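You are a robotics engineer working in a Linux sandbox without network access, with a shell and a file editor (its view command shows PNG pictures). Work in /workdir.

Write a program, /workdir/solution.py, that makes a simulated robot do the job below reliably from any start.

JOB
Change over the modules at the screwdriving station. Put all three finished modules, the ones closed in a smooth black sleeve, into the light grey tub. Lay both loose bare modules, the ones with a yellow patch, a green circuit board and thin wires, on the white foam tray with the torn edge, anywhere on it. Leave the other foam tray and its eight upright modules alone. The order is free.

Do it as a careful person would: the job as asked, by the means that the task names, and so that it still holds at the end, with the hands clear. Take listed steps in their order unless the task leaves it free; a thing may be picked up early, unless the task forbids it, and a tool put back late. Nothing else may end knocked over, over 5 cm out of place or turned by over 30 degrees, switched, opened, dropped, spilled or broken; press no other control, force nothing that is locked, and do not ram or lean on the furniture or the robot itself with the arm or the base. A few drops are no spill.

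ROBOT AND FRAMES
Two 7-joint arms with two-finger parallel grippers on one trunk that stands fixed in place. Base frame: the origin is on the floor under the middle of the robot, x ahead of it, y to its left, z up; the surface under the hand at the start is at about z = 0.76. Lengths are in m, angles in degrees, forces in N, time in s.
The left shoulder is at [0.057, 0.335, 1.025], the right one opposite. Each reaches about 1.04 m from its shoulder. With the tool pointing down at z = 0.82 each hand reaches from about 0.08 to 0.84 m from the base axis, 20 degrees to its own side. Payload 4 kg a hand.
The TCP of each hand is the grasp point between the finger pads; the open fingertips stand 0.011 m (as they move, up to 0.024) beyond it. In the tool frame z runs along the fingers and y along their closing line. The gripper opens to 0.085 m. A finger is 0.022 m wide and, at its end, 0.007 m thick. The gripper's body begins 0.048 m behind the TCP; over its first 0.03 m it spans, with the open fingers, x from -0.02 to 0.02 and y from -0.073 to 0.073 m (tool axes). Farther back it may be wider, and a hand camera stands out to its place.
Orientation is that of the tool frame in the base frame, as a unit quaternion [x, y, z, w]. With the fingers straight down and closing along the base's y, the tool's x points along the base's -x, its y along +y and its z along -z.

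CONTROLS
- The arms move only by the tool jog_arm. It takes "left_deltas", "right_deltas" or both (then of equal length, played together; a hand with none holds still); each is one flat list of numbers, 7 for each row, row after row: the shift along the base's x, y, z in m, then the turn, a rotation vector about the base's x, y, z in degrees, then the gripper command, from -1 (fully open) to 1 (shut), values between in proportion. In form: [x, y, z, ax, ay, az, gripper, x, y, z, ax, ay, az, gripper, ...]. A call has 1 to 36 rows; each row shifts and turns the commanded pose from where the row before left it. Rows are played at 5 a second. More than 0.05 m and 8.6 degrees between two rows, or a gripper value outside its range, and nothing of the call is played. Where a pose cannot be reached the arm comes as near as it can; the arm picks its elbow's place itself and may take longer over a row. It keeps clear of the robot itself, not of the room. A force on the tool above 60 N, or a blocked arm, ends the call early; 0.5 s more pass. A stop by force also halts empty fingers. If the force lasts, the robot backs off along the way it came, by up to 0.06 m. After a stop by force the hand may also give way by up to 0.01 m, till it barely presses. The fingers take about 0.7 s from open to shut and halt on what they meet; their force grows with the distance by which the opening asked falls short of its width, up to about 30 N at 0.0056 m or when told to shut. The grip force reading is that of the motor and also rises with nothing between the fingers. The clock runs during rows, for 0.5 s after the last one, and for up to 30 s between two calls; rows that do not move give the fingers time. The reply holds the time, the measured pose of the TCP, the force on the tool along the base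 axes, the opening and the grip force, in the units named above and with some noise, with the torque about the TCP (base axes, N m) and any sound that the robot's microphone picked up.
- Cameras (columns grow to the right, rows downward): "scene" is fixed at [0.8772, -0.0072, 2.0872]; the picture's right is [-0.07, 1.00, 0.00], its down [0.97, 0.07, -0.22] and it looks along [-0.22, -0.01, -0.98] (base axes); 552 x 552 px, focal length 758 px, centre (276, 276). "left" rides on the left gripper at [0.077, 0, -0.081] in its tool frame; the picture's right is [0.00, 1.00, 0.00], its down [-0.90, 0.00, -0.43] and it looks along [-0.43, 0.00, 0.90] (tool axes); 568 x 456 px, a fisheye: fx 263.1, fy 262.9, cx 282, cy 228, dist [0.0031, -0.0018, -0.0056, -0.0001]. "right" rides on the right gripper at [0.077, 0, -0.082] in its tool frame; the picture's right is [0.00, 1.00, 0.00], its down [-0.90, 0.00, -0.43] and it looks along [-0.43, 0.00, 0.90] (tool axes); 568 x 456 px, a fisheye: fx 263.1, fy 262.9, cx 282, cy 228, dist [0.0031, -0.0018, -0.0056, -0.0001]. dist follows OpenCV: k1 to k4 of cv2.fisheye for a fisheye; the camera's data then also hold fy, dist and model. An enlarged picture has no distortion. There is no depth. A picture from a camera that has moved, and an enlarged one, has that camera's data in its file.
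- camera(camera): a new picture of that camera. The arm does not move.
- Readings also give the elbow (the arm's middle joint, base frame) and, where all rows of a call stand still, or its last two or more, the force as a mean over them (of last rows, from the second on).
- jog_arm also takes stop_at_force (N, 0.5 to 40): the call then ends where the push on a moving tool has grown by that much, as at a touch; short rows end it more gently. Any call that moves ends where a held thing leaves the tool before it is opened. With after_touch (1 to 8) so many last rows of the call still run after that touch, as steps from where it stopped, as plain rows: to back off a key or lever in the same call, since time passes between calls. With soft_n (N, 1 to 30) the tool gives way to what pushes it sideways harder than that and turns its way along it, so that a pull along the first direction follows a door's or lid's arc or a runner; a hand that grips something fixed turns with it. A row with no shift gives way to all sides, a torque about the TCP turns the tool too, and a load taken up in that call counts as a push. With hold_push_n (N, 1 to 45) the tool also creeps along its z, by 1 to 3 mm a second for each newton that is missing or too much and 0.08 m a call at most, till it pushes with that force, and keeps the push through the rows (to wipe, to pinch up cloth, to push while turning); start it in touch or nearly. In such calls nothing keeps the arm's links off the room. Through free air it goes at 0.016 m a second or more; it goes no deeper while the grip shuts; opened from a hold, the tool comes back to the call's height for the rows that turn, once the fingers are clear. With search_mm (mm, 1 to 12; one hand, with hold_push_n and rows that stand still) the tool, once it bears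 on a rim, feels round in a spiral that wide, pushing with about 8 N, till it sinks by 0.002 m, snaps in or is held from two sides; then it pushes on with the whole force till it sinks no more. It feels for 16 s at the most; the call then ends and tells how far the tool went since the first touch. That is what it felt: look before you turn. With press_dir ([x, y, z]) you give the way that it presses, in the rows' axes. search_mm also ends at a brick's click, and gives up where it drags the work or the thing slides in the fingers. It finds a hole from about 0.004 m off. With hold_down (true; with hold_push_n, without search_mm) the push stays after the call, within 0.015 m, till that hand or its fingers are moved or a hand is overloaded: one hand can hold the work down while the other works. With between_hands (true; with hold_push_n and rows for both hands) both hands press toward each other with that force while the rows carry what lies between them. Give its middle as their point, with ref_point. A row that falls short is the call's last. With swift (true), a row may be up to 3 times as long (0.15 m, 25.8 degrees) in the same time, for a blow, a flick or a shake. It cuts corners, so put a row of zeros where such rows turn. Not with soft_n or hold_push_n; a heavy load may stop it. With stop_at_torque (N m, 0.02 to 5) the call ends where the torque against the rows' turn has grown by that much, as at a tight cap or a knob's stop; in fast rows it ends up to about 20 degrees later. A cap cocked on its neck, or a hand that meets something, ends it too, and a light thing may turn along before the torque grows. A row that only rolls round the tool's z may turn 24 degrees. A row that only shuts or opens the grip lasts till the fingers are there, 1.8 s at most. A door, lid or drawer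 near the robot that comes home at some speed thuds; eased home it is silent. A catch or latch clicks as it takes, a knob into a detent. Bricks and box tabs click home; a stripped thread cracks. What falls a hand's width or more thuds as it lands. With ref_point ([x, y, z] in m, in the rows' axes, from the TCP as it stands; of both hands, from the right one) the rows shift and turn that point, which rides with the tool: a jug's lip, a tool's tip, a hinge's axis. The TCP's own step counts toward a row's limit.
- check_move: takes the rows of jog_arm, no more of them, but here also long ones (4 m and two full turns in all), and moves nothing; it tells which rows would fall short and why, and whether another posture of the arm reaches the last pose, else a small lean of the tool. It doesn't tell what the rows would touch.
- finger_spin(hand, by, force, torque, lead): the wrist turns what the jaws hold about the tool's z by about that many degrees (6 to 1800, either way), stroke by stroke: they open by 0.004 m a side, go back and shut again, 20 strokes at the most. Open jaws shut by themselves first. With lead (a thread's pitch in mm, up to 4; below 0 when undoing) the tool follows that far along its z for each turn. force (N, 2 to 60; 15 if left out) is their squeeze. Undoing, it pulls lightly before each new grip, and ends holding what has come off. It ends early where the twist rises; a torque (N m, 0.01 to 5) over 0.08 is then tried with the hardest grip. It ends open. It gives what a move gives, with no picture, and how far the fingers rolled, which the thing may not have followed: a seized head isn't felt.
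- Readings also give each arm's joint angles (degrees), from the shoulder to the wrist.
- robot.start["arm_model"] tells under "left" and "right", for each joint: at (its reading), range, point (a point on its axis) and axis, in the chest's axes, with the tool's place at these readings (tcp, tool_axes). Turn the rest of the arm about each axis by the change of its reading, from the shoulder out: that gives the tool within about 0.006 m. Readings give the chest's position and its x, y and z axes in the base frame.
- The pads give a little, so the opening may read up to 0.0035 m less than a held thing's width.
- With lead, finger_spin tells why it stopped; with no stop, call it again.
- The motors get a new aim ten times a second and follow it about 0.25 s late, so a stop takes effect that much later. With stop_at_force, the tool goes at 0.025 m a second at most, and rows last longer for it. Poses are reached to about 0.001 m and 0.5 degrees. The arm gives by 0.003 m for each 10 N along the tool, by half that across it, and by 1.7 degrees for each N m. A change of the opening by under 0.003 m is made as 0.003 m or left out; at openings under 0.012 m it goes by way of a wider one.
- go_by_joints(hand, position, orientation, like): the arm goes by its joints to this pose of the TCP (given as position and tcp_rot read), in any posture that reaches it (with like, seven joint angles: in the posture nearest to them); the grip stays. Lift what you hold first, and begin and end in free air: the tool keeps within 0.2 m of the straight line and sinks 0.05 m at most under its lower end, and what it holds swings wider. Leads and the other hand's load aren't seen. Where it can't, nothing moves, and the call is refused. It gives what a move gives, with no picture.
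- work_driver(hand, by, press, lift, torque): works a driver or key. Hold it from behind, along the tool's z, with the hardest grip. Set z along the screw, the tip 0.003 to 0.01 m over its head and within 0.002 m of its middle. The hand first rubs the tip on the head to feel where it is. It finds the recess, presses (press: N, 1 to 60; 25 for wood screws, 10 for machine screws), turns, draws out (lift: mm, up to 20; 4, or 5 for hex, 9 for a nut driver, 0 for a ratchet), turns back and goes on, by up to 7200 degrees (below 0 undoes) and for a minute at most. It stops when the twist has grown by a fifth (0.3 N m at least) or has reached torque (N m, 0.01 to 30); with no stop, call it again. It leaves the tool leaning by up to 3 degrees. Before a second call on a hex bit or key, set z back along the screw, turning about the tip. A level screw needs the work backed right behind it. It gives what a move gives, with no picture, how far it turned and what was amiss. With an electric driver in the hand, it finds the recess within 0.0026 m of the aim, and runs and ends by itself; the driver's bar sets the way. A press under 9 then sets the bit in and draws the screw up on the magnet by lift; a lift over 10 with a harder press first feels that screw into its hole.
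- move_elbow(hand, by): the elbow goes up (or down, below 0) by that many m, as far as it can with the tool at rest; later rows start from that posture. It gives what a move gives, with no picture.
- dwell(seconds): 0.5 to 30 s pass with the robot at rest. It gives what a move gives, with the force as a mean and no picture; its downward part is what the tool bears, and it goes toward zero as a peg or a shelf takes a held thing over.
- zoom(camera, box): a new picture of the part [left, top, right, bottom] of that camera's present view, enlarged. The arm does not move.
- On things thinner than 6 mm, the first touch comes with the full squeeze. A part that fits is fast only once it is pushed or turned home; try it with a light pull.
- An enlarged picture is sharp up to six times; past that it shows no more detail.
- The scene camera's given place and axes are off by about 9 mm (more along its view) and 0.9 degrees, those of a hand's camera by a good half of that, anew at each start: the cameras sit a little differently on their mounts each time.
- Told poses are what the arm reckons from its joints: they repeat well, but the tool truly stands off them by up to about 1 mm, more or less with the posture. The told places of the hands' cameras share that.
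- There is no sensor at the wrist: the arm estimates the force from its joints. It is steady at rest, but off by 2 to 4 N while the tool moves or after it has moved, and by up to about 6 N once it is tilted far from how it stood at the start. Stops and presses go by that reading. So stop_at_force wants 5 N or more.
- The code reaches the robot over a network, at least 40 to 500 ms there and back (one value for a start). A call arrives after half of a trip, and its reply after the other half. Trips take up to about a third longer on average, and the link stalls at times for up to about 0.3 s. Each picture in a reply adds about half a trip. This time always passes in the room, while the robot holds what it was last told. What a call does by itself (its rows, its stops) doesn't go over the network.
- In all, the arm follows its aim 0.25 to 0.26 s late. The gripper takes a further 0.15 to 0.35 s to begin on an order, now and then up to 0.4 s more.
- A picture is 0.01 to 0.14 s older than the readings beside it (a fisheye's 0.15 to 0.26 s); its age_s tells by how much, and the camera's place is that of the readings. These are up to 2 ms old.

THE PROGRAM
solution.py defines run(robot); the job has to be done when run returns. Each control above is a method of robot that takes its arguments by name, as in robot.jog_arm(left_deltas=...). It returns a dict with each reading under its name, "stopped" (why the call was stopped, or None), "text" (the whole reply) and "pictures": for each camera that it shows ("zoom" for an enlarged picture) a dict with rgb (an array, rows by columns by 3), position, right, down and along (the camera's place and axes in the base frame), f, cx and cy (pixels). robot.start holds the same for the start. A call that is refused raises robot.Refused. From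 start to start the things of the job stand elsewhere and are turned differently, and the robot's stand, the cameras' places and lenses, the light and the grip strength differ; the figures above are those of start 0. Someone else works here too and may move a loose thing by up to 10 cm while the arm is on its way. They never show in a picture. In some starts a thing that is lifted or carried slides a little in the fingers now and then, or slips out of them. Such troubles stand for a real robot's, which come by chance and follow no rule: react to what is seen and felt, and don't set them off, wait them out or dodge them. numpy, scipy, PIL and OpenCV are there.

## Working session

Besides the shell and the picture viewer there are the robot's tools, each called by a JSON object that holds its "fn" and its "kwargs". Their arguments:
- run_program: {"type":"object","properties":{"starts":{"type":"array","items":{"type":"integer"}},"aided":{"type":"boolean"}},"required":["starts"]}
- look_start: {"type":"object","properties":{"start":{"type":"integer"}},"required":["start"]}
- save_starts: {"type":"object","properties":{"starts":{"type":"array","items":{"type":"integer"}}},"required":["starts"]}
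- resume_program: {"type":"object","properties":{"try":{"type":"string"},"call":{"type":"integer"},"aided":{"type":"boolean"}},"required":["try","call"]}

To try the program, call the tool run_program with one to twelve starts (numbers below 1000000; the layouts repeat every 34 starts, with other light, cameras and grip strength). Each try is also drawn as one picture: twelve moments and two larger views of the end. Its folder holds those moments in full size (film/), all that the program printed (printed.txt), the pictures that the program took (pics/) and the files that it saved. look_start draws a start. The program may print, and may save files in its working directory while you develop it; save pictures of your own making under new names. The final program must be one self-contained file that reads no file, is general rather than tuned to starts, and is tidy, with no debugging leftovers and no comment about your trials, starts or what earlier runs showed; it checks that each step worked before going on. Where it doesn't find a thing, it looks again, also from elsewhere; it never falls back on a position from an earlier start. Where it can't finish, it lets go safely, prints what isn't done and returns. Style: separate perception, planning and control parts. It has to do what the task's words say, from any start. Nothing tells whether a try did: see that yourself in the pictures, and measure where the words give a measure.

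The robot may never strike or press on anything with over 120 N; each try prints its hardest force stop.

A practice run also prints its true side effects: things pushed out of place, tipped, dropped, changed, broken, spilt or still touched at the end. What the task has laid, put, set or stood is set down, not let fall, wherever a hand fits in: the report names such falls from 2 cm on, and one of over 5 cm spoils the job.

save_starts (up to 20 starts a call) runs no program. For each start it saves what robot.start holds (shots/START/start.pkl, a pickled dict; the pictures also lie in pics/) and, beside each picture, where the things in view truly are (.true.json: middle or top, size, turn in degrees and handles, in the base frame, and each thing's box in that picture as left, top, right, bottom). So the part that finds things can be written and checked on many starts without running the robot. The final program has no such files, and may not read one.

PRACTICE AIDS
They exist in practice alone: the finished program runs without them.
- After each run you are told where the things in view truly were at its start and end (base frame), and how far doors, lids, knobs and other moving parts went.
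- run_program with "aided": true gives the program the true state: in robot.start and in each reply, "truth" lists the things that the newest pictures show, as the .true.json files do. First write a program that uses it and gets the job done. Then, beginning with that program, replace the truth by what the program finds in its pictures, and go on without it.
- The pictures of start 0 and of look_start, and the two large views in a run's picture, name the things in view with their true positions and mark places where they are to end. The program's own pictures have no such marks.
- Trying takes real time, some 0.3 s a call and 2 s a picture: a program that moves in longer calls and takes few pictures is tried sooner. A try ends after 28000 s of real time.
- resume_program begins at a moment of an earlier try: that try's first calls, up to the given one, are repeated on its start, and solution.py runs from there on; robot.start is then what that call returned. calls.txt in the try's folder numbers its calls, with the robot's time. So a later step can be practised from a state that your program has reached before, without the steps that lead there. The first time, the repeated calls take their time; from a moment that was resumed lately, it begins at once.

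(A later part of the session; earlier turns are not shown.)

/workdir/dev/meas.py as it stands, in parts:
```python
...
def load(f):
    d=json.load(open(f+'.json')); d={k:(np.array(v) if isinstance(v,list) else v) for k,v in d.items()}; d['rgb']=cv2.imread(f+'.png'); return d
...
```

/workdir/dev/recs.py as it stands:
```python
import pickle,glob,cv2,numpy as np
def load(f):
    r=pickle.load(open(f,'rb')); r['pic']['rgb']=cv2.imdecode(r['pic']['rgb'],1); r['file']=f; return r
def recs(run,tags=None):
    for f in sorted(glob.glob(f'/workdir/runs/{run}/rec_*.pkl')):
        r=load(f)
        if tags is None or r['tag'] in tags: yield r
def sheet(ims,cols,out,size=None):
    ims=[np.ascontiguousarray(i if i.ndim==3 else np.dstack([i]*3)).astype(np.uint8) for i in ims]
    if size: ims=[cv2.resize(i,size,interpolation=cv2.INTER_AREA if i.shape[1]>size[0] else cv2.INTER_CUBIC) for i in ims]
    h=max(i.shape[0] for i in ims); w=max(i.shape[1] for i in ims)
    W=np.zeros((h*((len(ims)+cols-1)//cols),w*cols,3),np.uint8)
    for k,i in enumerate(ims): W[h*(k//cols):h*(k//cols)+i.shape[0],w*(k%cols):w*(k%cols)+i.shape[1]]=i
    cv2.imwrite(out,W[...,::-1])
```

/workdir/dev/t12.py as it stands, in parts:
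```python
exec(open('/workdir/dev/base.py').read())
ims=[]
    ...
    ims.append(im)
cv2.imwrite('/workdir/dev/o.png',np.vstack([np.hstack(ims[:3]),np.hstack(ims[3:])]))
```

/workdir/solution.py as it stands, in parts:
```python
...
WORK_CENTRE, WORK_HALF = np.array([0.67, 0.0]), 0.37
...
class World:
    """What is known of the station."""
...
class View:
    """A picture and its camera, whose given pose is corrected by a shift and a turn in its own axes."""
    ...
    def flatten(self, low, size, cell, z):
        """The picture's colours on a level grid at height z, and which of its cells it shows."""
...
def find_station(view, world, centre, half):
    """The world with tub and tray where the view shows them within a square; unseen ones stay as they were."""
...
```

{"fn": "run_program", "kwargs": {"starts": [20,21,22,23,24,25,26,27,28,29,30,31]}}

```text
start 20: the program ran to its end; ended at 328 s after 125 calls; force stops 0; side effects: none; picture: runs/031_start20/film.png
truly, at the start (base frame, m): finished module middle [0.831, -0.043, 0.783], turned -85.0 degrees; pass tub middle [0.777, 0.214, 0.777], turned -85.0 degrees; finished module middle [0.891, 0.007, 0.783], turned -85.0 degrees; sleeved module middle [0.653, 0.02, 0.769], turned 99.0 degrees; electronics module middle [0.635, 0.291, 0.769], turned 155.0 degrees; torn foam tray top [0.842, -0.008, 0.774], turned -88.0 degrees; electronics module middle [0.605, 0.087, 0.769], turned -169.0 degrees; tape strip middle [0.727, 0.136, 0.76], turned -85.0 degrees; screwdriver direction switch middle [0.622, -0.29, 0.8], slid to -0.004 (shut -0.004, open 0.004); screwdriver trigger middle [0.668, -0.249, 0.803], turned to -0.0 degrees (shut 0.0, open 3.0); clear screw tube middle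 [0.728, -0.239, 0.823]; auto-feed screwdriver middle [0.704, -0.195, 0.782], turned -135.0 degrees; vibration dial middle [0.839, -0.278, 1.068], turned to -0.0 degrees (shut -110.0, open 110.0); separator door middle [0.842, -0.21, 0.974], turned to 0.0 degrees (shut 0.0, open 110.0)
truly, at the end (base frame, m): finished module middle [0.759, 0.192, 0.773], turned -85.0 degrees; pass tub middle [0.776, 0.215, 0.777], turned -85.0 degrees; finished module middle [0.799, 0.193, 0.773], turned -85.0 degrees; sleeved module middle [0.771, 0.252, 0.773], turned -178.0 degrees; electronics module middle [0.841, 0.022, 0.783], turned -178.0 degrees; torn foam tray top [0.842, -0.008, 0.774], turned -88.0 degrees; electronics module middle [0.841, -0.039, 0.783], turned -177.0 degrees; screwdriver direction switch middle [0.622, -0.29, 0.8], slid to -0.004 (shut -0.004, open 0.004); screwdriver trigger middle [0.668, -0.249, 0.803], turned to -0.0 degrees (shut 0.0, open 3.0); auto-feed screwdriver middle [0.704, -0.195, 0.782], turned -135.0 degrees
truly, parts that move: screwdriver direction switch slides from -4 (shut) to 4 (open) mm: -4 at the start, -4 to -4 on the way, -4 at the end; screwdriver trigger turns from 0 (shut) to 3 (open) degrees: -0 at the start, -0 to -0 on the way, -0 at the end; vibration dial turns from -110 (shut) to 110 (open) degrees: -0 at the start, -0 to -0 on the way, -0 at the end; separator door turns from 0 (shut) to 110 (open) degrees: 0 at the start, 0 to 0 on the way, 0 at the end; manual feed button slides from 0 (shut) to 2 (open) mm: -0 at the start, -0 to -0 on the way, -0 at the end; change bit button slides from 0 (shut) to 2 (open) mm: -0 at the start, -0 to -0 on the way, -0 at the end
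Done: three modules in the tub, two on the tray.

start 21: the program ran to its end; ended at 351 s after 132 calls; force stops 0; side effects: none; picture: runs/031_start21/film.png
truly, at the start (base frame, m): finished module middle [0.805, -0.153, 0.783], turned -88.0 degrees; pass tub middle [0.764, 0.106, 0.777], turned -88.0 degrees; finished module middle [0.868, -0.106, 0.783], turned -88.0 degrees; sleeved module middle [0.665, -0.079, 0.769], turned 74.0 degrees; electronics module middle [0.586, 0.146, 0.769], turned 137.0 degrees; torn foam tray top [0.818, -0.119, 0.774], turned -91.0 degrees; electronics module middle [0.635, 0.035, 0.769], turned 166.0 degrees; screwdriver direction switch middle [0.585, -0.39, 0.8], slid to -0.004 (shut -0.004, open 0.004); screwdriver trigger middle [0.633, -0.351, 0.803], turned to -0.0 degrees (shut 0.0, open 3.0); auto-feed screwdriver middle [0.671, -0.298, 0.782], turned -138.0 degrees; clear screw tube middle [0.694, -0.344, 0.823]; separator door middle [0.808, -0.32, 0.974], turned to 0.0 degrees (shut 0.0, open 110.0); vibration dial middle [0.803, -0.388, 1.068], turned to -0.0 degrees (shut -110.0, open 110.0)
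truly, at the end (base frame, m): finished module middle [0.747, 0.083, 0.773], turned -86.0 degrees; pass tub middle [0.763, 0.106, 0.777], turned -88.0 degrees; finished module middle [0.786, 0.085, 0.773], turned -88.0 degrees; sleeved module middle [0.759, 0.145, 0.773], turned 178.0 degrees; electronics module middle [0.814, -0.089, 0.783], turned -180.0 degrees; torn foam tray top [0.816, -0.118, 0.774], turned -91.0 degrees; electronics module middle [0.815, -0.149, 0.783], turned -180.0 degrees; screwdriver direction switch middle [0.585, -0.39, 0.8], slid to -0.004 (shut -0.004, open 0.004); screwdriver trigger middle [0.633, -0.351, 0.803], turned to -0.0 degrees (shut 0.0, open 3.0); auto-feed screwdriver middle [0.671, -0.298, 0.782], turned -138.0 degrees; clear screw tube middle [0.694, -0.344, 0.823]
truly, parts that move: screwdriver direction switch slides from -4 (shut) to 4 (open) mm: -4 at the start, -4 to -4 on the way, -4 at the end; screwdriver trigger turns from 0 (shut) to 3 (open) degrees: -0 at the start, -0 to -0 on the way, -0 at the end; separator door turns from 0 (shut) to 110 (open) degrees: 0 at the start, 0 to 0 on the way, 0 at the end; vibration dial turns from -110 (shut) to 110 (open) degrees: -0 at the start, -0 to -0 on the way, -0 at the end; manual feed button slides from 0 (shut) to 2 (open) mm: -0 at the start, -0 to -0 on the way, -0 at the end; change bit button slides from 0 (shut) to 2 (open) mm: -0 at the start, -0 to -0 on the way, -0 at the end
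Done: three modules in the tub, two on the tray.

start 22: the program ran to its end; ended at 322 s after 124 calls; force stops 0; side effects: none; picture: runs/031_start22/film.png
truly, at the start (base frame, m): finished module middle [0.782, -0.185, 0.783], turned -89.0 degrees; pass tub middle [0.748, 0.076, 0.777], turned -89.0 degrees; finished module middle [0.846, -0.14, 0.783], turned -89.0 degrees; sleeved module middle [0.593, -0.143, 0.769], turned -37.0 degrees; electronics module middle [0.532, 0.133, 0.769], turned 177.0 degrees; torn foam tray top [0.795, -0.151, 0.774], turned -93.0 degrees; electronics module middle [0.482, -0.075, 0.769], turned 135.0 degrees; screwdriver direction switch middle [0.554, -0.414, 0.8], slid to -0.004 (shut -0.004, open 0.004); screwdriver trigger middle [0.603, -0.377, 0.803], turned to -0.0 degrees (shut 0.0, open 3.0); clear screw tube middle [0.664, -0.372, 0.823]; auto-feed screwdriver middle [0.643, -0.325, 0.782], turned -139.0 degrees; separator door middle [0.779, -0.351, 0.974], turned to 0.0 degrees (shut 0.0, open 110.0); vibration dial middle [0.772, -0.419, 1.068], turned to -0.0 degrees (shut -110.0, open 110.0); feeder power switch middle [0.746, -0.49, 1.075], turned to 24.0 degrees (shut -24.0, open 24.0); counter reset button middle [0.814, -0.476, 1.062], slid to -0.0 (shut 0.0, open 0.002); screwdriver hose bundle middle [0.681, -0.487, 0.767]
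truly, at the end (base frame, m): finished module middle [0.727, 0.057, 0.773], turned -91.0 degrees; pass tub middle [0.747, 0.079, 0.777], turned -91.0 degrees; finished module middle [0.766, 0.056, 0.773], turned -92.0 degrees; sleeved module middle [0.752, 0.115, 0.773], turned -3.0 degrees; electronics module middle [0.793, -0.182, 0.783], turned 178.0 degrees; torn foam tray top [0.795, -0.151, 0.774], turned -93.0 degrees; electronics module middle [0.794, -0.122, 0.783], turned 178.0 degrees; screwdriver direction switch middle [0.554, -0.414, 0.8], slid to -0.004 (shut -0.004, open 0.004); screwdriver trigger middle [0.603, -0.377, 0.803], turned to -0.0 degrees (shut 0.0, open 3.0); auto-feed screwdriver middle [0.643, -0.325, 0.782], turned -139.0 degrees; clear screw tube middle [0.664, -0.372, 0.823]; screwdriver hose bundle middle [0.681, -0.487, 0.767]
truly, parts that move: screwdriver direction switch slides from -4 (shut) to 4 (open) mm: -4 at the start, -4 to -4 on the way, -4 at the end; screwdriver trigger turns from 0 (shut) to 3 (open) degrees: -0 at the start, -0 to -0 on the way, -0 at the end; separator door turns from 0 (shut) to 110 (open) degrees: 0 at the start, 0 to 0 on the way, 0 at the end; vibration dial turns from -110 (shut) to 110 (open) degrees: -0 at the start, -0 to -0 on the way, -0 at the end; feeder power switch turns from -24 (shut) to 24 (open) degrees: 24 at the start, 24 to 24 on the way, 24 at the end; counter reset button slides from 0 (shut) to 2 (open) mm: -0 at the start, -0 to -0 on the way, -0 at the end; manual feed button slides from 0 (shut) to 2 (open) mm: -0 at the start, -0 to -0 on the way, -0 at the end; change bit button slides from 0 (shut) to 2 (open) mm: -0 at the start, -0 to -0 on the way, -0 at the end
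Done: three modules in the tub, two on the tray.

start 23: the program ran to its end; ended at 373 s after 135 calls; force stops 0; side effects: none; picture: runs/031_start23/film.png
truly, at the start (base frame, m): finished module middle [0.767, -0.133, 0.783], turned -90.0 degrees; pass tub middle [0.738, 0.128, 0.777], turned -90.0 degrees; finished module middle [0.832, -0.09, 0.783], turned -90.0 degrees; sleeved module middle [0.652, -0.029, 0.769], turned -54.0 degrees; electronics module middle [0.431, 0.195, 0.769], turned 136.0 degrees; torn foam tray top [0.781, -0.099, 0.774], turned -94.0 degrees; electronics module middle [0.487, 0.016, 0.769], turned -118.0 degrees; screwdriver trigger middle [0.585, -0.323, 0.803], turned to -0.0 degrees (shut 0.0, open 3.0); screwdriver direction switch middle [0.535, -0.358, 0.8], slid to -0.004 (shut -0.004, open 0.004); clear screw tube middle [0.646, -0.318, 0.823]; auto-feed screwdriver middle [0.626, -0.272, 0.782], turned -140.0 degrees; separator door middle [0.761, -0.3, 0.974], turned to 0.0 degrees (shut 0.0, open 110.0); vibration dial middle [0.753, -0.367, 1.068], turned to -0.0 degrees (shut -110.0, open 110.0); screwdriver hose bundle middle [0.661, -0.434, 0.767]; tape strip middle [0.682, 0.056, 0.76], turned -91.0 degrees; screw feeder middle [0.858, -0.414, 0.91], turned -174.0 degrees
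truly, at the end (base frame, m): finished module middle [0.721, 0.115, 0.773], turned 89.0 degrees; pass tub middle [0.738, 0.13, 0.777], turned -91.0 degrees; finished module middle [0.759, 0.107, 0.773], turned -90.0 degrees; sleeved module middle [0.743, 0.166, 0.773], turned -5.0 degrees; electronics module middle [0.781, -0.069, 0.781], turned -3.0 degrees; torn foam tray top [0.782, -0.1, 0.774], turned -94.0 degrees; electronics module middle [0.779, -0.131, 0.783], turned 176.0 degrees; screwdriver direction switch middle [0.535, -0.358, 0.8], slid to -0.004 (shut -0.004, open 0.004); screwdriver trigger middle [0.585, -0.323, 0.803], turned to -0.0 degrees (shut 0.0, open 3.0); auto-feed screwdriver middle [0.626, -0.272, 0.782], turned -140.0 degrees; clear screw tube middle [0.646, -0.318, 0.823]; screwdriver hose bundle middle [0.661, -0.434, 0.767]
truly, parts that move: screwdriver trigger turns from 0 (shut) to 3 (open) degrees: -0 at the start, -0 to -0 on the way, -0 at the end; screwdriver direction switch slides from -4 (shut) to 4 (open) mm: -4 at the start, -4 to -4 on the way, -4 at the end; separator door turns from 0 (shut) to 110 (open) degrees: 0 at the start, 0 to 0 on the way, 0 at the end; vibration dial turns from -110 (shut) to 110 (open) degrees: -0 at the start, -0 to -0 on the way, -0 at the end; manual feed button slides from 0 (shut) to 2 (open) mm: -0 at the start, -0 to -0 on the way, -0 at the end; change bit button slides from 0 (shut) to 2 (open) mm: -0 at the start, -0 to -0 on the way, -0 at the end
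The sleeved module slipped out of the right hand; looking for it.
Done: three modules in the tub, two on the tray.

start 24: the program ran to its end; ended at 365 s after 126 calls; force stops 0; side effects: none; picture: runs/031_start24/film.png
truly, at the start (base frame, m): finished module middle [0.827, -0.242, 0.783], turned -92.0 degrees; pass tub middle [0.806, 0.02, 0.777], turned -92.0 degrees; finished module middle [0.893, -0.201, 0.783], turned -92.0 degrees; sleeved module middle [0.528, -0.175, 0.769], turned -54.0 degrees; electronics module middle [0.516, -0.067, 0.769], turned -88.0 degrees; torn foam tray top [0.842, -0.209, 0.774], turned -96.0 degrees; electronics module middle [0.683, -0.075, 0.769], turned 82.0 degrees; screwdriver trigger middle [0.639, -0.426, 0.803], turned to -0.0 degrees (shut 0.0, open 3.0); screwdriver direction switch middle [0.588, -0.46, 0.8], slid to -0.004 (shut -0.004, open 0.004); clear screw tube middle [0.7, -0.423, 0.823]; auto-feed screwdriver middle [0.682, -0.376, 0.782], turned -142.0 degrees; separator door middle [0.816, -0.409, 0.974], turned to 0.0 degrees (shut 0.0, open 110.0); vibration dial middle [0.805, -0.476, 1.068], turned to -0.0 degrees (shut -110.0, open 110.0); tape strip middle [0.747, -0.051, 0.76], turned -93.0 degrees
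truly, at the end (base frame, m): finished module middle [0.786, -0.002, 0.773], turned -93.0 degrees; pass tub middle [0.806, 0.02, 0.777], turned -93.0 degrees; finished module middle [0.826, -0.003, 0.773], turned -92.0 degrees; sleeved module middle [0.812, 0.059, 0.773], turned -6.0 degrees; electronics module middle [0.838, -0.241, 0.783], turned 176.0 degrees; torn foam tray top [0.842, -0.209, 0.774], turned -96.0 degrees; electronics module middle [0.843, -0.178, 0.781], turned -6.0 degrees; screwdriver direction switch middle [0.588, -0.46, 0.8], slid to -0.004 (shut -0.004, open 0.004); screwdriver trigger middle [0.639, -0.426, 0.803], turned to -0.0 degrees (shut 0.0, open 3.0); auto-feed screwdriver middle [0.682, -0.376, 0.782], turned -142.0 degrees; clear screw tube middle [0.7, -0.423, 0.823]
truly, parts that move: screwdriver trigger turns from 0 (shut) to 3 (open) degrees: -0 at the start, -0 to -0 on the way, -0 at the end; screwdriver direction switch slides from -4 (shut) to 4 (open) mm: -4 at the start, -4 to -4 on the way, -4 at the end; separator door turns from 0 (shut) to 110 (open) degrees: 0 at the start, 0 to 0 on the way, 0 at the end; vibration dial turns from -110 (shut) to 110 (open) degrees: -0 at the start, -0 to -0 on the way, -0 at the end; manual feed button slides from 0 (shut) to 2 (open) mm: -0 at the start, -0 to -0 on the way, -0 at the end; change bit button slides from 0 (shut) to 2 (open) mm: -0 at the start, -0 to -0 on the way, -0 at the end
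Done: three modules in the tub, two on the tray.

start 25: the program ran to its end; ended at 340 s after 128 calls; force stops 0; side effects: none; picture: runs/031_start25/film.png
truly, at the start (base frame, m): finished module middle [0.765, -0.202, 0.783], turned -94.0 degrees; pass tub middle [0.752, 0.06, 0.777], turned -94.0 degrees; finished module middle [0.832, -0.163, 0.783], turned -94.0 degrees; sleeved module middle [0.647, -0.095, 0.769], turned -50.0 degrees; electronics module middle [0.463, 0.026, 0.769], turned -93.0 degrees; torn foam tray top [0.781, -0.169, 0.774], turned -97.0 degrees; electronics module middle [0.526, -0.025, 0.769], turned 54.0 degrees; separator door middle [0.749, -0.368, 0.974], turned to 0.0 degrees (shut 0.0, open 110.0); screwdriver trigger middle [0.572, -0.38, 0.803], turned to -0.0 degrees (shut 0.0, open 3.0); vibration dial middle [0.737, -0.435, 1.068], turned to -0.0 degrees (shut -110.0, open 110.0); screwdriver direction switch middle [0.52, -0.413, 0.8], slid to -0.004 (shut -0.004, open 0.004); clear screw tube middle [0.633, -0.38, 0.823]; auto-feed screwdriver middle [0.616, -0.332, 0.782], turned -144.0 degrees; counter reset button middle [0.775, -0.495, 1.062], slid to -0.0 (shut 0.0, open 0.002); screwdriver hose bundle middle [0.641, -0.496, 0.767]; torn foam tray middle [0.775, -0.17, 0.767], turned -97.0 degrees
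truly, at the end (base frame, m): finished module middle [0.731, 0.04, 0.773], turned -94.0 degrees; pass tub middle [0.752, 0.06, 0.777], turned -94.0 degrees; finished module middle [0.771, 0.037, 0.773], turned -94.0 degrees; sleeved module middle [0.76, 0.097, 0.773], turned -9.0 degrees; electronics module middle [0.777, -0.2, 0.783], turned 173.0 degrees; torn foam tray top [0.782, -0.169, 0.774], turned -97.0 degrees; electronics module middle [0.783, -0.139, 0.781], turned -8.0 degrees; screwdriver direction switch middle [0.52, -0.413, 0.8], slid to -0.004 (shut -0.004, open 0.004); screwdriver trigger middle [0.572, -0.38, 0.803], turned to -0.0 degrees (shut 0.0, open 3.0); auto-feed screwdriver middle [0.616, -0.332, 0.782], turned -144.0 degrees; clear screw tube middle [0.633, -0.38, 0.823]; screwdriver hose bundle middle [0.641, -0.496, 0.767]
truly, parts that move: separator door turns from 0 (shut) to 110 (open) degrees: 0 at the start, 0 to 0 on the way, 0 at the end; screwdriver trigger turns from 0 (shut) to 3 (open) degrees: -0 at the start, -0 to -0 on the way, -0 at the end; vibration dial turns from -110 (shut) to 110 (open) degrees: -0 at the start, -0 to -0 on the way, -0 at the end; screwdriver direction switch slides from -4 (shut) to 4 (open) mm: -4 at the start, -4 to -4 on the way, -4 at the end; counter reset button slides from 0 (shut) to 2 (open) mm: -0 at the start, -0 to -0 on the way, -0 at the end; manual feed button slides from 0 (shut) to 2 (open) mm: -0 at the start, -0 to -0 on the way, -0 at the end; change bit button slides from 0 (shut) to 2 (open) mm: -0 at the start, -0 to -0 on the way, -0 at the end
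Done: three modules in the tub, two on the tray.

start 26: the program ran to its end; ended at 343 s after 118 calls; force stops 0; side effects: none; picture: runs/031_start26/film.png
truly, at the start (base frame, m): finished module middle [0.858, -0.108, 0.783], turned -88.0 degrees; pass tub middle [0.818, 0.151, 0.777], turned -88.0 degrees; finished module middle [0.921, -0.062, 0.783], turned -88.0 degrees; sleeved module middle [0.559, -0.007, 0.769], turned 103.0 degrees; electronics module middle [0.642, 0.277, 0.769], turned 106.0 degrees; torn foam tray top [0.87, -0.074, 0.774], turned -91.0 degrees; electronics module middle [0.613, 0.12, 0.769], turned -157.0 degrees; screwdriver direction switch middle [0.636, -0.343, 0.8], slid to -0.004 (shut -0.004, open 0.004); screwdriver trigger middle [0.684, -0.305, 0.803], turned to -0.0 degrees (shut 0.0, open 3.0); clear screw tube middle [0.745, -0.298, 0.823]; auto-feed screwdriver middle [0.723, -0.253, 0.782], turned -138.0 degrees; separator door middle [0.859, -0.275, 0.974], turned to 0.0 degrees (shut 0.0, open 110.0); feeder power switch middle [0.83, -0.415, 1.075], turned to 24.0 degrees (shut -24.0, open 24.0); tape strip middle [0.764, 0.076, 0.76], turned -89.0 degrees; screwdriver hose bundle middle [0.765, -0.414, 0.767]
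truly, at the end (base frame, m): finished module middle [0.802, 0.127, 0.773], turned -82.0 degrees; pass tub middle [0.817, 0.153, 0.777], turned -88.0 degrees; finished module middle [0.839, 0.132, 0.773], turned -83.0 degrees; sleeved module middle [0.812, 0.19, 0.773], turned -180.0 degrees; electronics module middle [0.855, -0.044, 0.782], turned 179.0 degrees; torn foam tray top [0.871, -0.074, 0.774], turned -91.0 degrees; electronics module middle [0.868, -0.105, 0.783], turned 179.0 degrees; screwdriver direction switch middle [0.636, -0.343, 0.8], slid to -0.004 (shut -0.004, open 0.004); screwdriver trigger middle [0.684, -0.305, 0.803], turned to -0.0 degrees (shut 0.0, open 3.0)
truly, parts that move: screwdriver direction switch slides from -4 (shut) to 4 (open) mm: -4 at the start, -4 to -4 on the way, -4 at the end; screwdriver trigger turns from 0 (shut) to 3 (open) degrees: -0 at the start, -0 to -0 on the way, -0 at the end; separator door turns from 0 (shut) to 110 (open) degrees: 0 at the start, 0 to 0 on the way, 0 at the end; feeder power switch turns from -24 (shut) to 24 (open) degrees: 24 at the start, 24 to 24 on the way, 24 at the end; manual feed button slides from 0 (shut) to 2 (open) mm: -0 at the start, -0 to -0 on the way, -0 at the end; change bit button slides from 0 (shut) to 2 (open) mm: -0 at the start, -0 to -0 on the way, -0 at the end
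Done: three modules in the tub, two on the tray.

start 27: the program ran to its end; ended at 347 s after 122 calls; force stops 0; side effects: none; picture: runs/031_start27/film.png
truly, at the start (base frame, m): finished module middle [0.813, -0.176, 0.783], turned -94.0 degrees; pass tub middle [0.8, 0.086, 0.777], turned -94.0 degrees; finished module middle [0.881, -0.137, 0.783], turned -94.0 degrees; sleeved module middle [0.708, -0.094, 0.769], turned -10.0 degrees; electronics module middle [0.487, 0.101, 0.769], turned -137.0 degrees; torn foam tray top [0.829, -0.144, 0.774], turned -97.0 degrees; electronics module middle [0.638, -0.053, 0.769], turned -60.0 degrees; screwdriver trigger middle [0.621, -0.355, 0.803], turned to -0.0 degrees (shut 0.0, open 3.0); screwdriver direction switch middle [0.569, -0.388, 0.8], slid to -0.004 (shut -0.004, open 0.004); clear screw tube middle [0.682, -0.354, 0.823]; auto-feed screwdriver middle [0.665, -0.307, 0.782], turned -144.0 degrees; separator door middle [0.798, -0.343, 0.974], turned to 0.0 degrees (shut 0.0, open 110.0); vibration dial middle [0.786, -0.409, 1.068], turned to -0.0 degrees (shut -110.0, open 110.0); counter reset button middle [0.824, -0.469, 1.062], slid to -0.0 (shut 0.0, open 0.002); screwdriver hose bundle middle [0.69, -0.471, 0.767]; torn foam tray middle [0.824, -0.144, 0.767], turned -97.0 degrees
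truly, at the end (base frame, m): finished module middle [0.779, 0.063, 0.773], turned -94.0 degrees; pass tub middle [0.799, 0.088, 0.777], turned -94.0 degrees; finished module middle [0.818, 0.063, 0.773], turned -95.0 degrees; sleeved module middle [0.806, 0.124, 0.773], turned -6.0 degrees; electronics module middle [0.825, -0.174, 0.783], turned 173.0 degrees; torn foam tray top [0.83, -0.144, 0.774], turned -97.0 degrees; electronics module middle [0.832, -0.113, 0.781], turned -7.0 degrees; screwdriver direction switch middle [0.569, -0.388, 0.8], slid to -0.004 (shut -0.004, open 0.004); screwdriver trigger middle [0.621, -0.355, 0.803], turned to -0.0 degrees (shut 0.0, open 3.0); auto-feed screwdriver middle [0.665, -0.307, 0.782], turned -144.0 degrees; clear screw tube middle [0.682, -0.354, 0.823]; screwdriver hose bundle middle [0.69, -0.471, 0.767]
truly, parts that move: screwdriver trigger turns from 0 (shut) to 3 (open) degrees: -0 at the start, -0 to -0 on the way, -0 at the end; screwdriver direction switch slides from -4 (shut) to 4 (open) mm: -4 at the start, -4 to -4 on the way, -4 at the end; separator door turns from 0 (shut) to 110 (open) degrees: 0 at the start, 0 to 0 on the way, 0 at the end; vibration dial turns from -110 (shut) to 110 (open) degrees: -0 at the start, -0 to -0 on the way, -0 at the end; counter reset button slides from 0 (shut) to 2 (open) mm: -0 at the start, -0 to -0 on the way, -0 at the end; manual feed button slides from 0 (shut) to 2 (open) mm: -0 at the start, -0 to -0 on the way, -0 at the end; change bit button slides from 0 (shut) to 2 (open) mm: -0 at the start, -0 to -0 on the way, -0 at the end
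Done: three modules in the tub, two on the tray.

start 28: the program ran to its end; ended at 396 s after 131 calls; force stops 0; side effects: none; picture: runs/031_start28/film.png
truly, at the start (base frame, m): finished module middle [0.804, -0.064, 0.783], turned -84.0 degrees; pass tub middle [0.747, 0.192, 0.777], turned -84.0 degrees; finished module middle [0.864, -0.014, 0.783], turned -84.0 degrees; sleeved module middle [0.69, -0.03, 0.769], turned -65.0 degrees; electronics module middle [0.483, 0.033, 0.769], turned -121.0 degrees; torn foam tray top [0.814, -0.029, 0.774], turned -88.0 degrees; electronics module middle [0.613, 0.056, 0.769], turned 93.0 degrees; screwdriver direction switch middle [0.598, -0.314, 0.8], slid to -0.004 (shut -0.004, open 0.004); screwdriver trigger middle [0.644, -0.273, 0.803], turned to -0.0 degrees (shut 0.0, open 3.0); clear screw tube middle [0.704, -0.262, 0.823]; auto-feed screwdriver middle [0.679, -0.217, 0.782], turned -134.0 degrees; vibration dial middle [0.815, -0.299, 1.068], turned to -0.0 degrees (shut -110.0, open 110.0); separator door middle [0.817, -0.231, 0.974], turned to 0.0 degrees (shut 0.0, open 110.0); tape strip middle [0.698, 0.114, 0.76], turned -85.0 degrees; feeder power switch middle [0.797, -0.372, 1.075], turned to 24.0 degrees (shut -24.0, open 24.0)
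truly, at the end (base frame, m): finished module middle [0.732, 0.172, 0.773], turned -84.0 degrees; pass tub middle [0.746, 0.193, 0.777], turned -85.0 degrees; finished module middle [0.769, 0.173, 0.773], turned -85.0 degrees; sleeved module middle [0.746, 0.231, 0.773], turned 2.0 degrees; electronics module middle [0.815, -0.06, 0.783], turned -177.0 degrees; torn foam tray top [0.815, -0.029, 0.774], turned -88.0 degrees; electronics module middle [0.811, 0.002, 0.781], turned 2.0 degrees; screwdriver direction switch middle [0.598, -0.314, 0.8], slid to -0.004 (shut -0.004, open 0.004); screwdriver trigger middle [0.644, -0.273, 0.803], turned to -0.0 degrees (shut 0.0, open 3.0); auto-feed screwdriver middle [0.679, -0.217, 0.782], turned -134.0 degrees; clear screw tube middle [0.704, -0.262, 0.823]
truly, parts that move: screwdriver direction switch slides from -4 (shut) to 4 (open) mm: -4 at the start, -4 to -4 on the way, -4 at the end; screwdriver trigger turns from 0 (shut) to 3 (open) degrees: -0 at the start, -0 to -0 on the way, -0 at the end; vibration dial turns from -110 (shut) to 110 (open) degrees: -0 at the start, -0 to -0 on the way, -0 at the end; separator door turns from 0 (shut) to 110 (open) degrees: 0 at the start, 0 to 0 on the way, 0 at the end; feeder power switch turns from -24 (shut) to 24 (open) degrees: 24 at the start, 24 to 24 on the way, 24 at the end; manual feed button slides from 0 (shut) to 2 (open) mm: -0 at the start, -0 to -0 on the way, -0 at the end; change bit button slides from 0 (shut) to 2 (open) mm: -0 at the start, -0 to -0 on the way, -0 at the end
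Done: three modules in the tub, two on the tray.

start 29: the program ran to its end; ended at 324 s after 123 calls; force stops 0; side effects: none; picture: runs/031_start29/film.png
truly, at the start (base frame, m): finished module middle [0.755, -0.169, 0.783], turned -93.0 degrees; pass tub middle [0.736, 0.093, 0.777], turned -93.0 degrees; finished module middle [0.821, -0.127, 0.783], turned -93.0 degrees; sleeved module middle [0.443, -0.111, 0.769], turned 163.0 degrees; electronics module middle [0.585, 0.2, 0.769], turned 175.0 degrees; torn foam tray top [0.77, -0.135, 0.774], turned -96.0 degrees; electronics module middle [0.469, 0.006, 0.769], turned 90.0 degrees; screwdriver trigger middle [0.566, -0.351, 0.803], turned to -0.0 degrees (shut 0.0, open 3.0); screwdriver direction switch middle [0.515, -0.385, 0.8], slid to -0.004 (shut -0.004, open 0.004); clear screw tube middle [0.627, -0.349, 0.823]; separator door middle [0.743, -0.335, 0.974], turned to 0.0 degrees (shut 0.0, open 110.0); vibration dial middle [0.732, -0.402, 1.068], turned to -0.0 degrees (shut -110.0, open 110.0); auto-feed screwdriver middle [0.609, -0.301, 0.782], turned -143.0 degrees; screwdriver hose bundle middle [0.638, -0.465, 0.767]; screw feeder middle [0.835, -0.452, 0.91], turned -176.0 degrees; torn foam tray middle [0.765, -0.136, 0.767], turned -96.0 degrees
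truly, at the end (base frame, m): finished module middle [0.717, 0.074, 0.773], turned -93.0 degrees; pass tub middle [0.736, 0.096, 0.777], turned -93.0 degrees; finished module middle [0.756, 0.072, 0.773], turned -91.0 degrees; sleeved module middle [0.737, 0.133, 0.773], turned 173.0 degrees; electronics module middle [0.774, -0.105, 0.783], turned 174.0 degrees; torn foam tray top [0.77, -0.135, 0.774], turned -96.0 degrees; electronics module middle [0.765, -0.165, 0.783], turned -5.0 degrees; screwdriver direction switch middle [0.515, -0.385, 0.8], slid to -0.004 (shut -0.004, open 0.004); screwdriver trigger middle [0.566, -0.351, 0.803], turned to -0.0 degrees (shut 0.0, open 3.0); auto-feed screwdriver middle [0.609, -0.301, 0.782], turned -143.0 degrees; clear screw tube middle [0.627, -0.349, 0.823]; screwdriver hose bundle middle [0.638, -0.465, 0.767]; separator door middle [0.743, -0.335, 0.974], turned to 0.0 degrees (shut 0.0, open 110.0); vibration dial middle [0.732, -0.402, 1.068], turned to -0.0 degrees (shut -110.0, open 110.0)
truly, parts that move: screwdriver trigger turns from 0 (shut) to 3 (open) degrees: -0 at the start, -0 to -0 on the way, -0 at the end; screwdriver direction switch slides from -4 (shut) to 4 (open) mm: -4 at the start, -4 to -4 on the way, -4 at the end; separator door turns from 0 (shut) to 110 (open) degrees: 0 at the start, 0 to 0 on the way, 0 at the end; vibration dial turns from -110 (shut) to 110 (open) degrees: -0 at the start, -0 to -0 on the way, -0 at the end; manual feed button slides from 0 (shut) to 2 (open) mm: -0 at the start, -0 to -0 on the way, -0 at the end; change bit button slides from 0 (shut) to 2 (open) mm: -0 at the start, -0 to -0 on the way, -0 at the end
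Done: three modules in the tub, two on the tray.

start 30: the program ran to its end; ended at 391 s after 127 calls; force stops 0; side effects: none; picture: runs/031_start30/film.png
truly, at the start (base frame, m): finished module middle [0.805, -0.075, 0.783], turned -87.0 degrees; pass tub middle [0.76, 0.184, 0.777], turned -87.0 degrees; finished module middle [0.867, -0.028, 0.783], turned -87.0 degrees; sleeved module middle [0.51, -0.038, 0.769], turned -89.0 degrees; electronics module middle [0.458, 0.196, 0.769], turned 136.0 degrees; torn foam tray top [0.817, -0.041, 0.774], turned -90.0 degrees; electronics module middle [0.668, 0.043, 0.769], turned 94.0 degrees; screwdriver direction switch middle [0.587, -0.314, 0.8], slid to -0.004 (shut -0.004, open 0.004); screwdriver trigger middle [0.634, -0.275, 0.803], turned to -0.0 degrees (shut 0.0, open 3.0); clear screw tube middle [0.695, -0.267, 0.823]; auto-feed screwdriver middle [0.673, -0.222, 0.782], turned -137.0 degrees; tape strip middle [0.708, 0.108, 0.76], turned -87.0 degrees; separator door middle [0.809, -0.242, 0.974], turned to 0.0 degrees (shut 0.0, open 110.0); feeder power switch middle [0.783, -0.382, 1.075], turned to 24.0 degrees (shut -24.0, open 24.0)
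truly, at the end (base frame, m): finished module middle [0.746, 0.16, 0.773], turned -85.0 degrees; pass tub middle [0.76, 0.184, 0.777], turned -87.0 degrees; finished module middle [0.783, 0.162, 0.773], turned -87.0 degrees; sleeved module middle [0.763, 0.223, 0.773], turned -1.0 degrees; electronics module middle [0.813, -0.071, 0.783], turned -1.0 degrees; torn foam tray top [0.817, -0.041, 0.774], turned -90.0 degrees; electronics module middle [0.815, -0.01, 0.783], turned 0.0 degrees; screwdriver direction switch middle [0.587, -0.314, 0.8], slid to -0.004 (shut -0.004, open 0.004); screwdriver trigger middle [0.634, -0.275, 0.803], turned to -0.0 degrees (shut 0.0, open 3.0); auto-feed screwdriver middle [0.673, -0.222, 0.782], turned -137.0 degrees; clear screw tube middle [0.695, -0.267, 0.823]
truly, parts that move: screwdriver direction switch slides from -4 (shut) to 4 (open) mm: -4 at the start, -4 to -4 on the way, -4 at the end; screwdriver trigger turns from 0 (shut) to 3 (open) degrees: -0 at the start, -0 to -0 on the way, -0 at the end; separator door turns from 0 (shut) to 110 (open) degrees: 0 at the start, 0 to 0 on the way, 0 at the end; feeder power switch turns from -24 (shut) to 24 (open) degrees: 24 at the start, 24 to 24 on the way, 24 at the end; manual feed button slides from 0 (shut) to 2 (open) mm: -0 at the start, -0 to -0 on the way, -0 at the end; change bit button slides from 0 (shut) to 2 (open) mm: -0 at the start, -0 to -0 on the way, -0 at the end
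Done: three modules in the tub, two on the tray.

start 31: the program ran to its end; ended at 339 s after 124 calls; force stops 0; side effects: none; picture: runs/031_start31/film.png
truly, at the start (base frame, m): finished module middle [0.84, -0.131, 0.783], turned -88.0 degrees; pass tub middle [0.802, 0.129, 0.777], turned -88.0 degrees; finished module middle [0.903, -0.084, 0.783], turned -88.0 degrees; sleeved module middle [0.708, -0.095, 0.769], turned 97.0 degrees; electronics module middle [0.505, 0.048, 0.769], turned 165.0 degrees; torn foam tray top [0.853, -0.096, 0.774], turned -92.0 degrees; electronics module middle [0.623, -0.009, 0.769], turned 169.0 degrees; screwdriver direction switch middle [0.617, -0.364, 0.8], slid to -0.004 (shut -0.004, open 0.004); screwdriver trigger middle [0.666, -0.327, 0.803], turned to -0.0 degrees (shut 0.0, open 3.0); auto-feed screwdriver middle [0.705, -0.274, 0.782], turned -138.0 degrees; clear screw tube middle [0.727, -0.32, 0.823]; separator door middle [0.841, -0.297, 0.974], turned to 0.0 degrees (shut 0.0, open 110.0); vibration dial middle [0.835, -0.365, 1.068], turned to -0.0 degrees (shut -110.0, open 110.0); screwdriver hose bundle middle [0.746, -0.435, 0.767]
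truly, at the end (base frame, m): finished module middle [0.784, 0.108, 0.773], turned -88.0 degrees; pass tub middle [0.801, 0.13, 0.777], turned -89.0 degrees; finished module middle [0.822, 0.107, 0.773], turned -89.0 degrees; sleeved module middle [0.799, 0.168, 0.773], turned 176.0 degrees; electronics module middle [0.846, -0.067, 0.783], turned 178.0 degrees; torn foam tray top [0.853, -0.096, 0.774], turned -92.0 degrees; electronics module middle [0.851, -0.128, 0.783], turned 180.0 degrees; screwdriver direction switch middle [0.617, -0.364, 0.8], slid to -0.004 (shut -0.004, open 0.004); screwdriver trigger middle [0.666, -0.327, 0.803], turned to -0.0 degrees (shut 0.0, open 3.0); auto-feed screwdriver middle [0.705, -0.274, 0.782], turned -138.0 degrees; clear screw tube middle [0.727, -0.32, 0.823]
truly, parts that move: screwdriver direction switch slides from -4 (shut) to 4 (open) mm: -4 at the start, -4 to -4 on the way, -4 at the end; screwdriver trigger turns from 0 (shut) to 3 (open) degrees: -0 at the start, -0 to -0 on the way, -0 at the end; separator door turns from 0 (shut) to 110 (open) degrees: 0 at the start, 0 to 0 on the way, 0 at the end; vibration dial turns from -110 (shut) to 110 (open) degrees: -0 at the start, -0 to -0 on the way, -0 at the end; manual feed button slides from 0 (shut) to 2 (open) mm: -0 at the start, -0 to -0 on the way, -0 at the end; change bit button slides from 0 (shut) to 2 (open) mm: -0 at the start, -0 to -0 on the way, -0 at the end
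Done: three modules in the tub, two on the tray.
```

View /workdir/runs/031_start23/film.png

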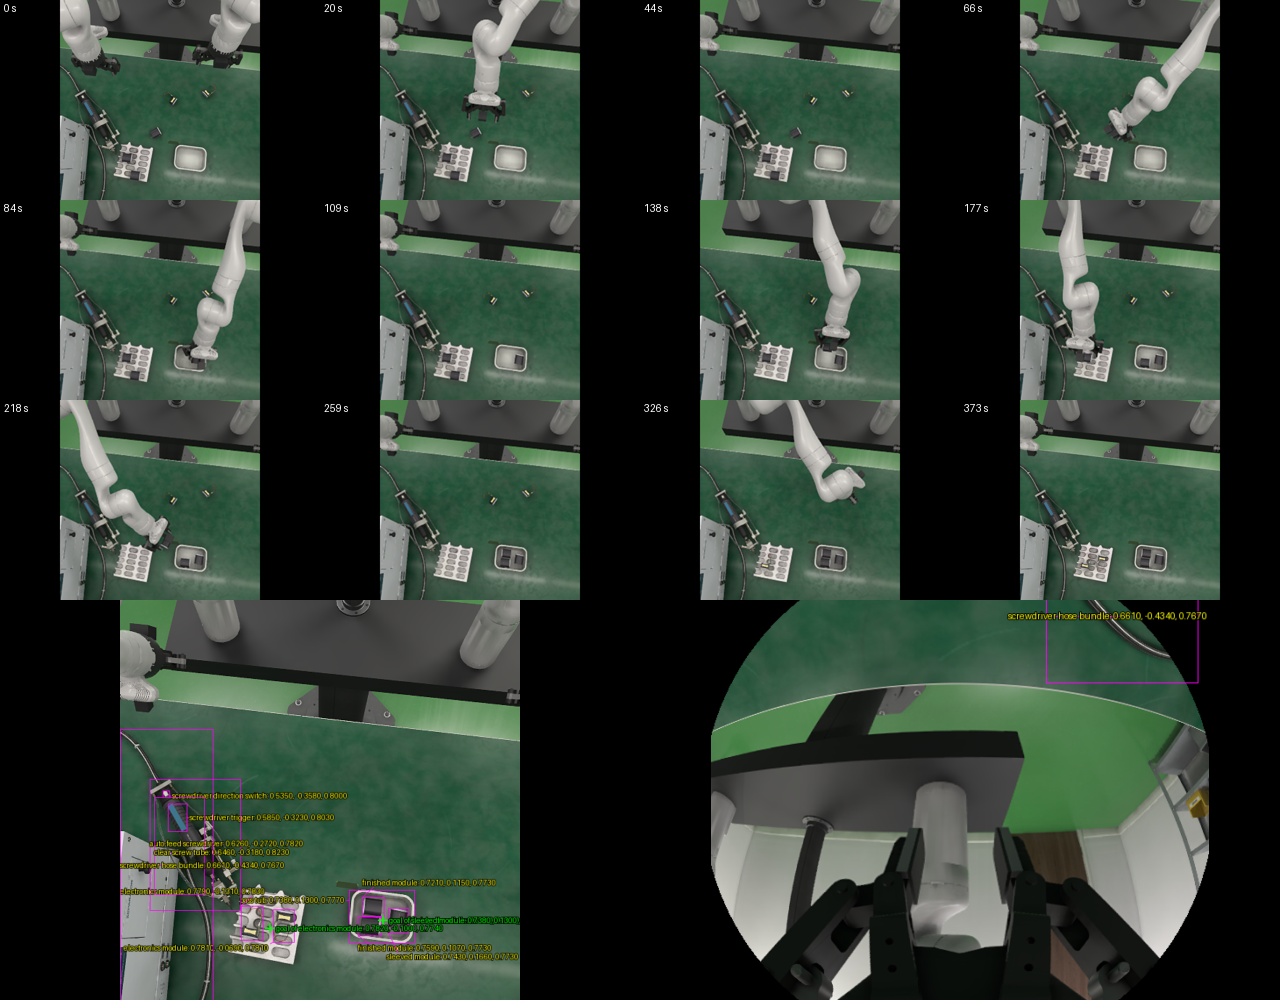

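{"fn": "run_program", "kwargs": {"starts": [32,33]}}

```text
start 32: the program ran to its end; ended at 397 s after 135 calls; force stops 0; side effects: none; picture: runs/032_start32/film.png
truly, at the start (base frame, m): finished module middle [0.836, -0.056, 0.783], turned -83.0 degrees; pass tub middle [0.776, 0.2, 0.777], turned -83.0 degrees; finished module middle [0.895, -0.005, 0.783], turned -83.0 degrees; sleeved module middle [0.702, 0.022, 0.769], turned 105.0 degrees; electronics module middle [0.676, 0.106, 0.769], turned -116.0 degrees; torn foam tray top [0.846, -0.021, 0.774], turned -87.0 degrees; electronics module middle [0.584, 0.059, 0.769], turned 93.0 degrees; screwdriver trigger middle [0.678, -0.266, 0.803], turned to -0.0 degrees (shut 0.0, open 3.0); screwdriver direction switch middle [0.634, -0.307, 0.8], slid to -0.004 (shut -0.004, open 0.004); clear screw tube middle [0.739, -0.254, 0.823]; auto-feed screwdriver middle [0.713, -0.21, 0.782], turned -133.0 degrees; separator door middle [0.851, -0.222, 0.974], turned to 0.0 degrees (shut 0.0, open 110.0); tape strip middle [0.729, 0.121, 0.76], turned -84.0 degrees; feeder power switch middle [0.833, -0.363, 1.075], turned to 24.0 degrees (shut -24.0, open 24.0); screwdriver hose bundle middle [0.768, -0.367, 0.767]; torn foam tray middle [0.841, -0.022, 0.767], turned -87.0 degrees
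truly, at the end (base frame, m): finished module middle [0.763, 0.174, 0.773], turned -77.0 degrees; pass tub middle [0.775, 0.202, 0.777], turned -83.0 degrees; finished module middle [0.8, 0.181, 0.773], turned -81.0 degrees; sleeved module middle [0.769, 0.239, 0.773], turned -178.0 degrees; electronics module middle [0.848, -0.051, 0.783], turned -177.0 degrees; torn foam tray top [0.846, -0.021, 0.774], turned -87.0 degrees; electronics module middle [0.843, 0.01, 0.783], turned 3.0 degrees; screwdriver direction switch middle [0.634, -0.307, 0.8], slid to -0.004 (shut -0.004, open 0.004); screwdriver trigger middle [0.678, -0.266, 0.803], turned to -0.0 degrees (shut 0.0, open 3.0)
truly, parts that move: screwdriver trigger turns from 0 (shut) to 3 (open) degrees: -0 at the start, -0 to -0 on the way, -0 at the end; screwdriver direction switch slides from -4 (shut) to 4 (open) mm: -4 at the start, -4 to -4 on the way, -4 at the end; separator door turns from 0 (shut) to 110 (open) degrees: 0 at the start, 0 to 0 on the way, 0 at the end; feeder power switch turns from -24 (shut) to 24 (open) degrees: 24 at the start, 24 to 24 on the way, 24 at the end; manual feed button slides from 0 (shut) to 2 (open) mm: -0 at the start, -0 to -0 on the way, -0 at the end; change bit button slides from 0 (shut) to 2 (open) mm: -0 at the start, -0 to -0 on the way, -0 at the end
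Done: three modules in the tub, two on the tray.

start 33: the program ran to its end; ended at 348 s after 121 calls; force stops 0; side effects: none; picture: runs/032_start33/film.png
truly, at the start (base frame, m): finished module middle [0.81, -0.091, 0.783], turned -87.0 degrees; pass tub middle [0.766, 0.168, 0.777], turned -87.0 degrees; finished module middle [0.872, -0.043, 0.783], turned -87.0 degrees; sleeved module middle [0.68, -0.001, 0.769], turned 70.0 degrees; electronics module middle [0.571, 0.281, 0.769], turned 172.0 degrees; torn foam tray top [0.822, -0.056, 0.774], turned -90.0 degrees; electronics module middle [0.52, 0.099, 0.769], turned -130.0 degrees; tape strip middle [0.713, 0.092, 0.76], turned -87.0 degrees; screwdriver direction switch middle [0.593, -0.33, 0.8], slid to -0.004 (shut -0.004, open 0.004); screwdriver trigger middle [0.64, -0.291, 0.803], turned to -0.0 degrees (shut 0.0, open 3.0); auto-feed screwdriver middle [0.678, -0.238, 0.782], turned -137.0 degrees; clear screw tube middle [0.701, -0.283, 0.823]; separator door middle [0.815, -0.258, 0.974], turned to 0.0 degrees (shut 0.0, open 110.0); feeder power switch middle [0.788, -0.398, 1.075], turned to 24.0 degrees (shut -24.0, open 24.0)
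truly, at the end (base frame, m): finished module middle [0.75, 0.145, 0.773], turned -87.0 degrees; pass tub middle [0.766, 0.168, 0.777], turned -87.0 degrees; finished module middle [0.789, 0.147, 0.773], turned -87.0 degrees; sleeved module middle [0.763, 0.207, 0.773], turned 179.0 degrees; electronics module middle [0.822, -0.027, 0.783], turned -180.0 degrees; torn foam tray top [0.823, -0.056, 0.774], turned -90.0 degrees; electronics module middle [0.822, -0.086, 0.783], turned 180.0 degrees; screwdriver direction switch middle [0.593, -0.33, 0.8], slid to -0.004 (shut -0.004, open 0.004); screwdriver trigger middle [0.64, -0.291, 0.803], turned to -0.0 degrees (shut 0.0, open 3.0); auto-feed screwdriver middle [0.678, -0.238, 0.782], turned -137.0 degrees; clear screw tube middle [0.701, -0.283, 0.823]
truly, parts that move: screwdriver direction switch slides from -4 (shut) to 4 (open) mm: -4 at the start, -4 to -4 on the way, -4 at the end; screwdriver trigger turns from 0 (shut) to 3 (open) degrees: -0 at the start, -0 to -0 on the way, -0 at the end; separator door turns from 0 (shut) to 110 (open) degrees: 0 at the start, 0 to 0 on the way, 0 at the end; feeder power switch turns from -24 (shut) to 24 (open) degrees: 24 at the start, 24 to 24 on the way, 24 at the end; manual feed button slides from 0 (shut) to 2 (open) mm: -0 at the start, -0 to -0 on the way, -0 at the end; change bit button slides from 0 (shut) to 2 (open) mm: -0 at the start, -0 to -0 on the way, -0 at the end
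Done: three modules in the tub, two on the tray.
```

```bash
cd /workdir && ls runs/031_start20 runs/031_start20/film; ls runs/031_start20/pics | tail -12; tail -7 runs/031_start20/calls.txt | cut -c1-150
```

```text
runs/031_start20:
calls.txt
film
film.png
pics
printed.txt
solution.py

runs/031_start20/film:
00_0s.png
01_26s.png
02_44s.png
03_75s.png
04_93s.png
05_109s.png
06_143s.png
07_161s.png
08_204s.png
09_246s.png
10_287s.png
11_328s.png
140_left.json
140_left.png
148_zoom.json
148_zoom.png
149_zoom.json
149_zoom.png
150_zoom.json
150_zoom.png
152_zoom.json
152_zoom.png
153_zoom.json
153_zoom.png
119 311.4 s jog_arm
120 317.2 s jog_arm
121 317.2 s zoom
122 319.1 s zoom
123 321.5 s zoom
124 323.4 s zoom
125 327.6 s zoom
```

```bash
cd /workdir && cat > dev/fin.py <<'EOF'
exec(open('/workdir/dev/base.py').read())
ims=[]
for d in sys.argv[1:]:
    f=sorted(glob.glob(d+'/pics/*_zoom.png'))[-5]; p={k:(np.array(v) if isinstance(v,list) else v) for k,v in json.load(open(f[:-3]+'json')).items()}
    p['rgb']=cv2.imread(f)[...,::-1]; v=View(p,np.zeros(6)); w=find_station(v,World(),WORK_CENTRE,WORK_HALF)
    c,_=v.flatten((w.tub.xy+w.tray.xy)/2-(0.12,0.22),(185,330),0.0013,0.775); c=np.uint8(c).copy()
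    cv2.putText(c,d.split('_')[-1],(230,14),0,0.5,(255,255,0)); ims.append(c)
sheet(ims,4,'/workdir/dev/o.png')
EOF
python dev/fin.py runs/031_start* runs/032_start*; cmp solution.py runs/032_start33/solution.py && echo same
```

```text
same
```

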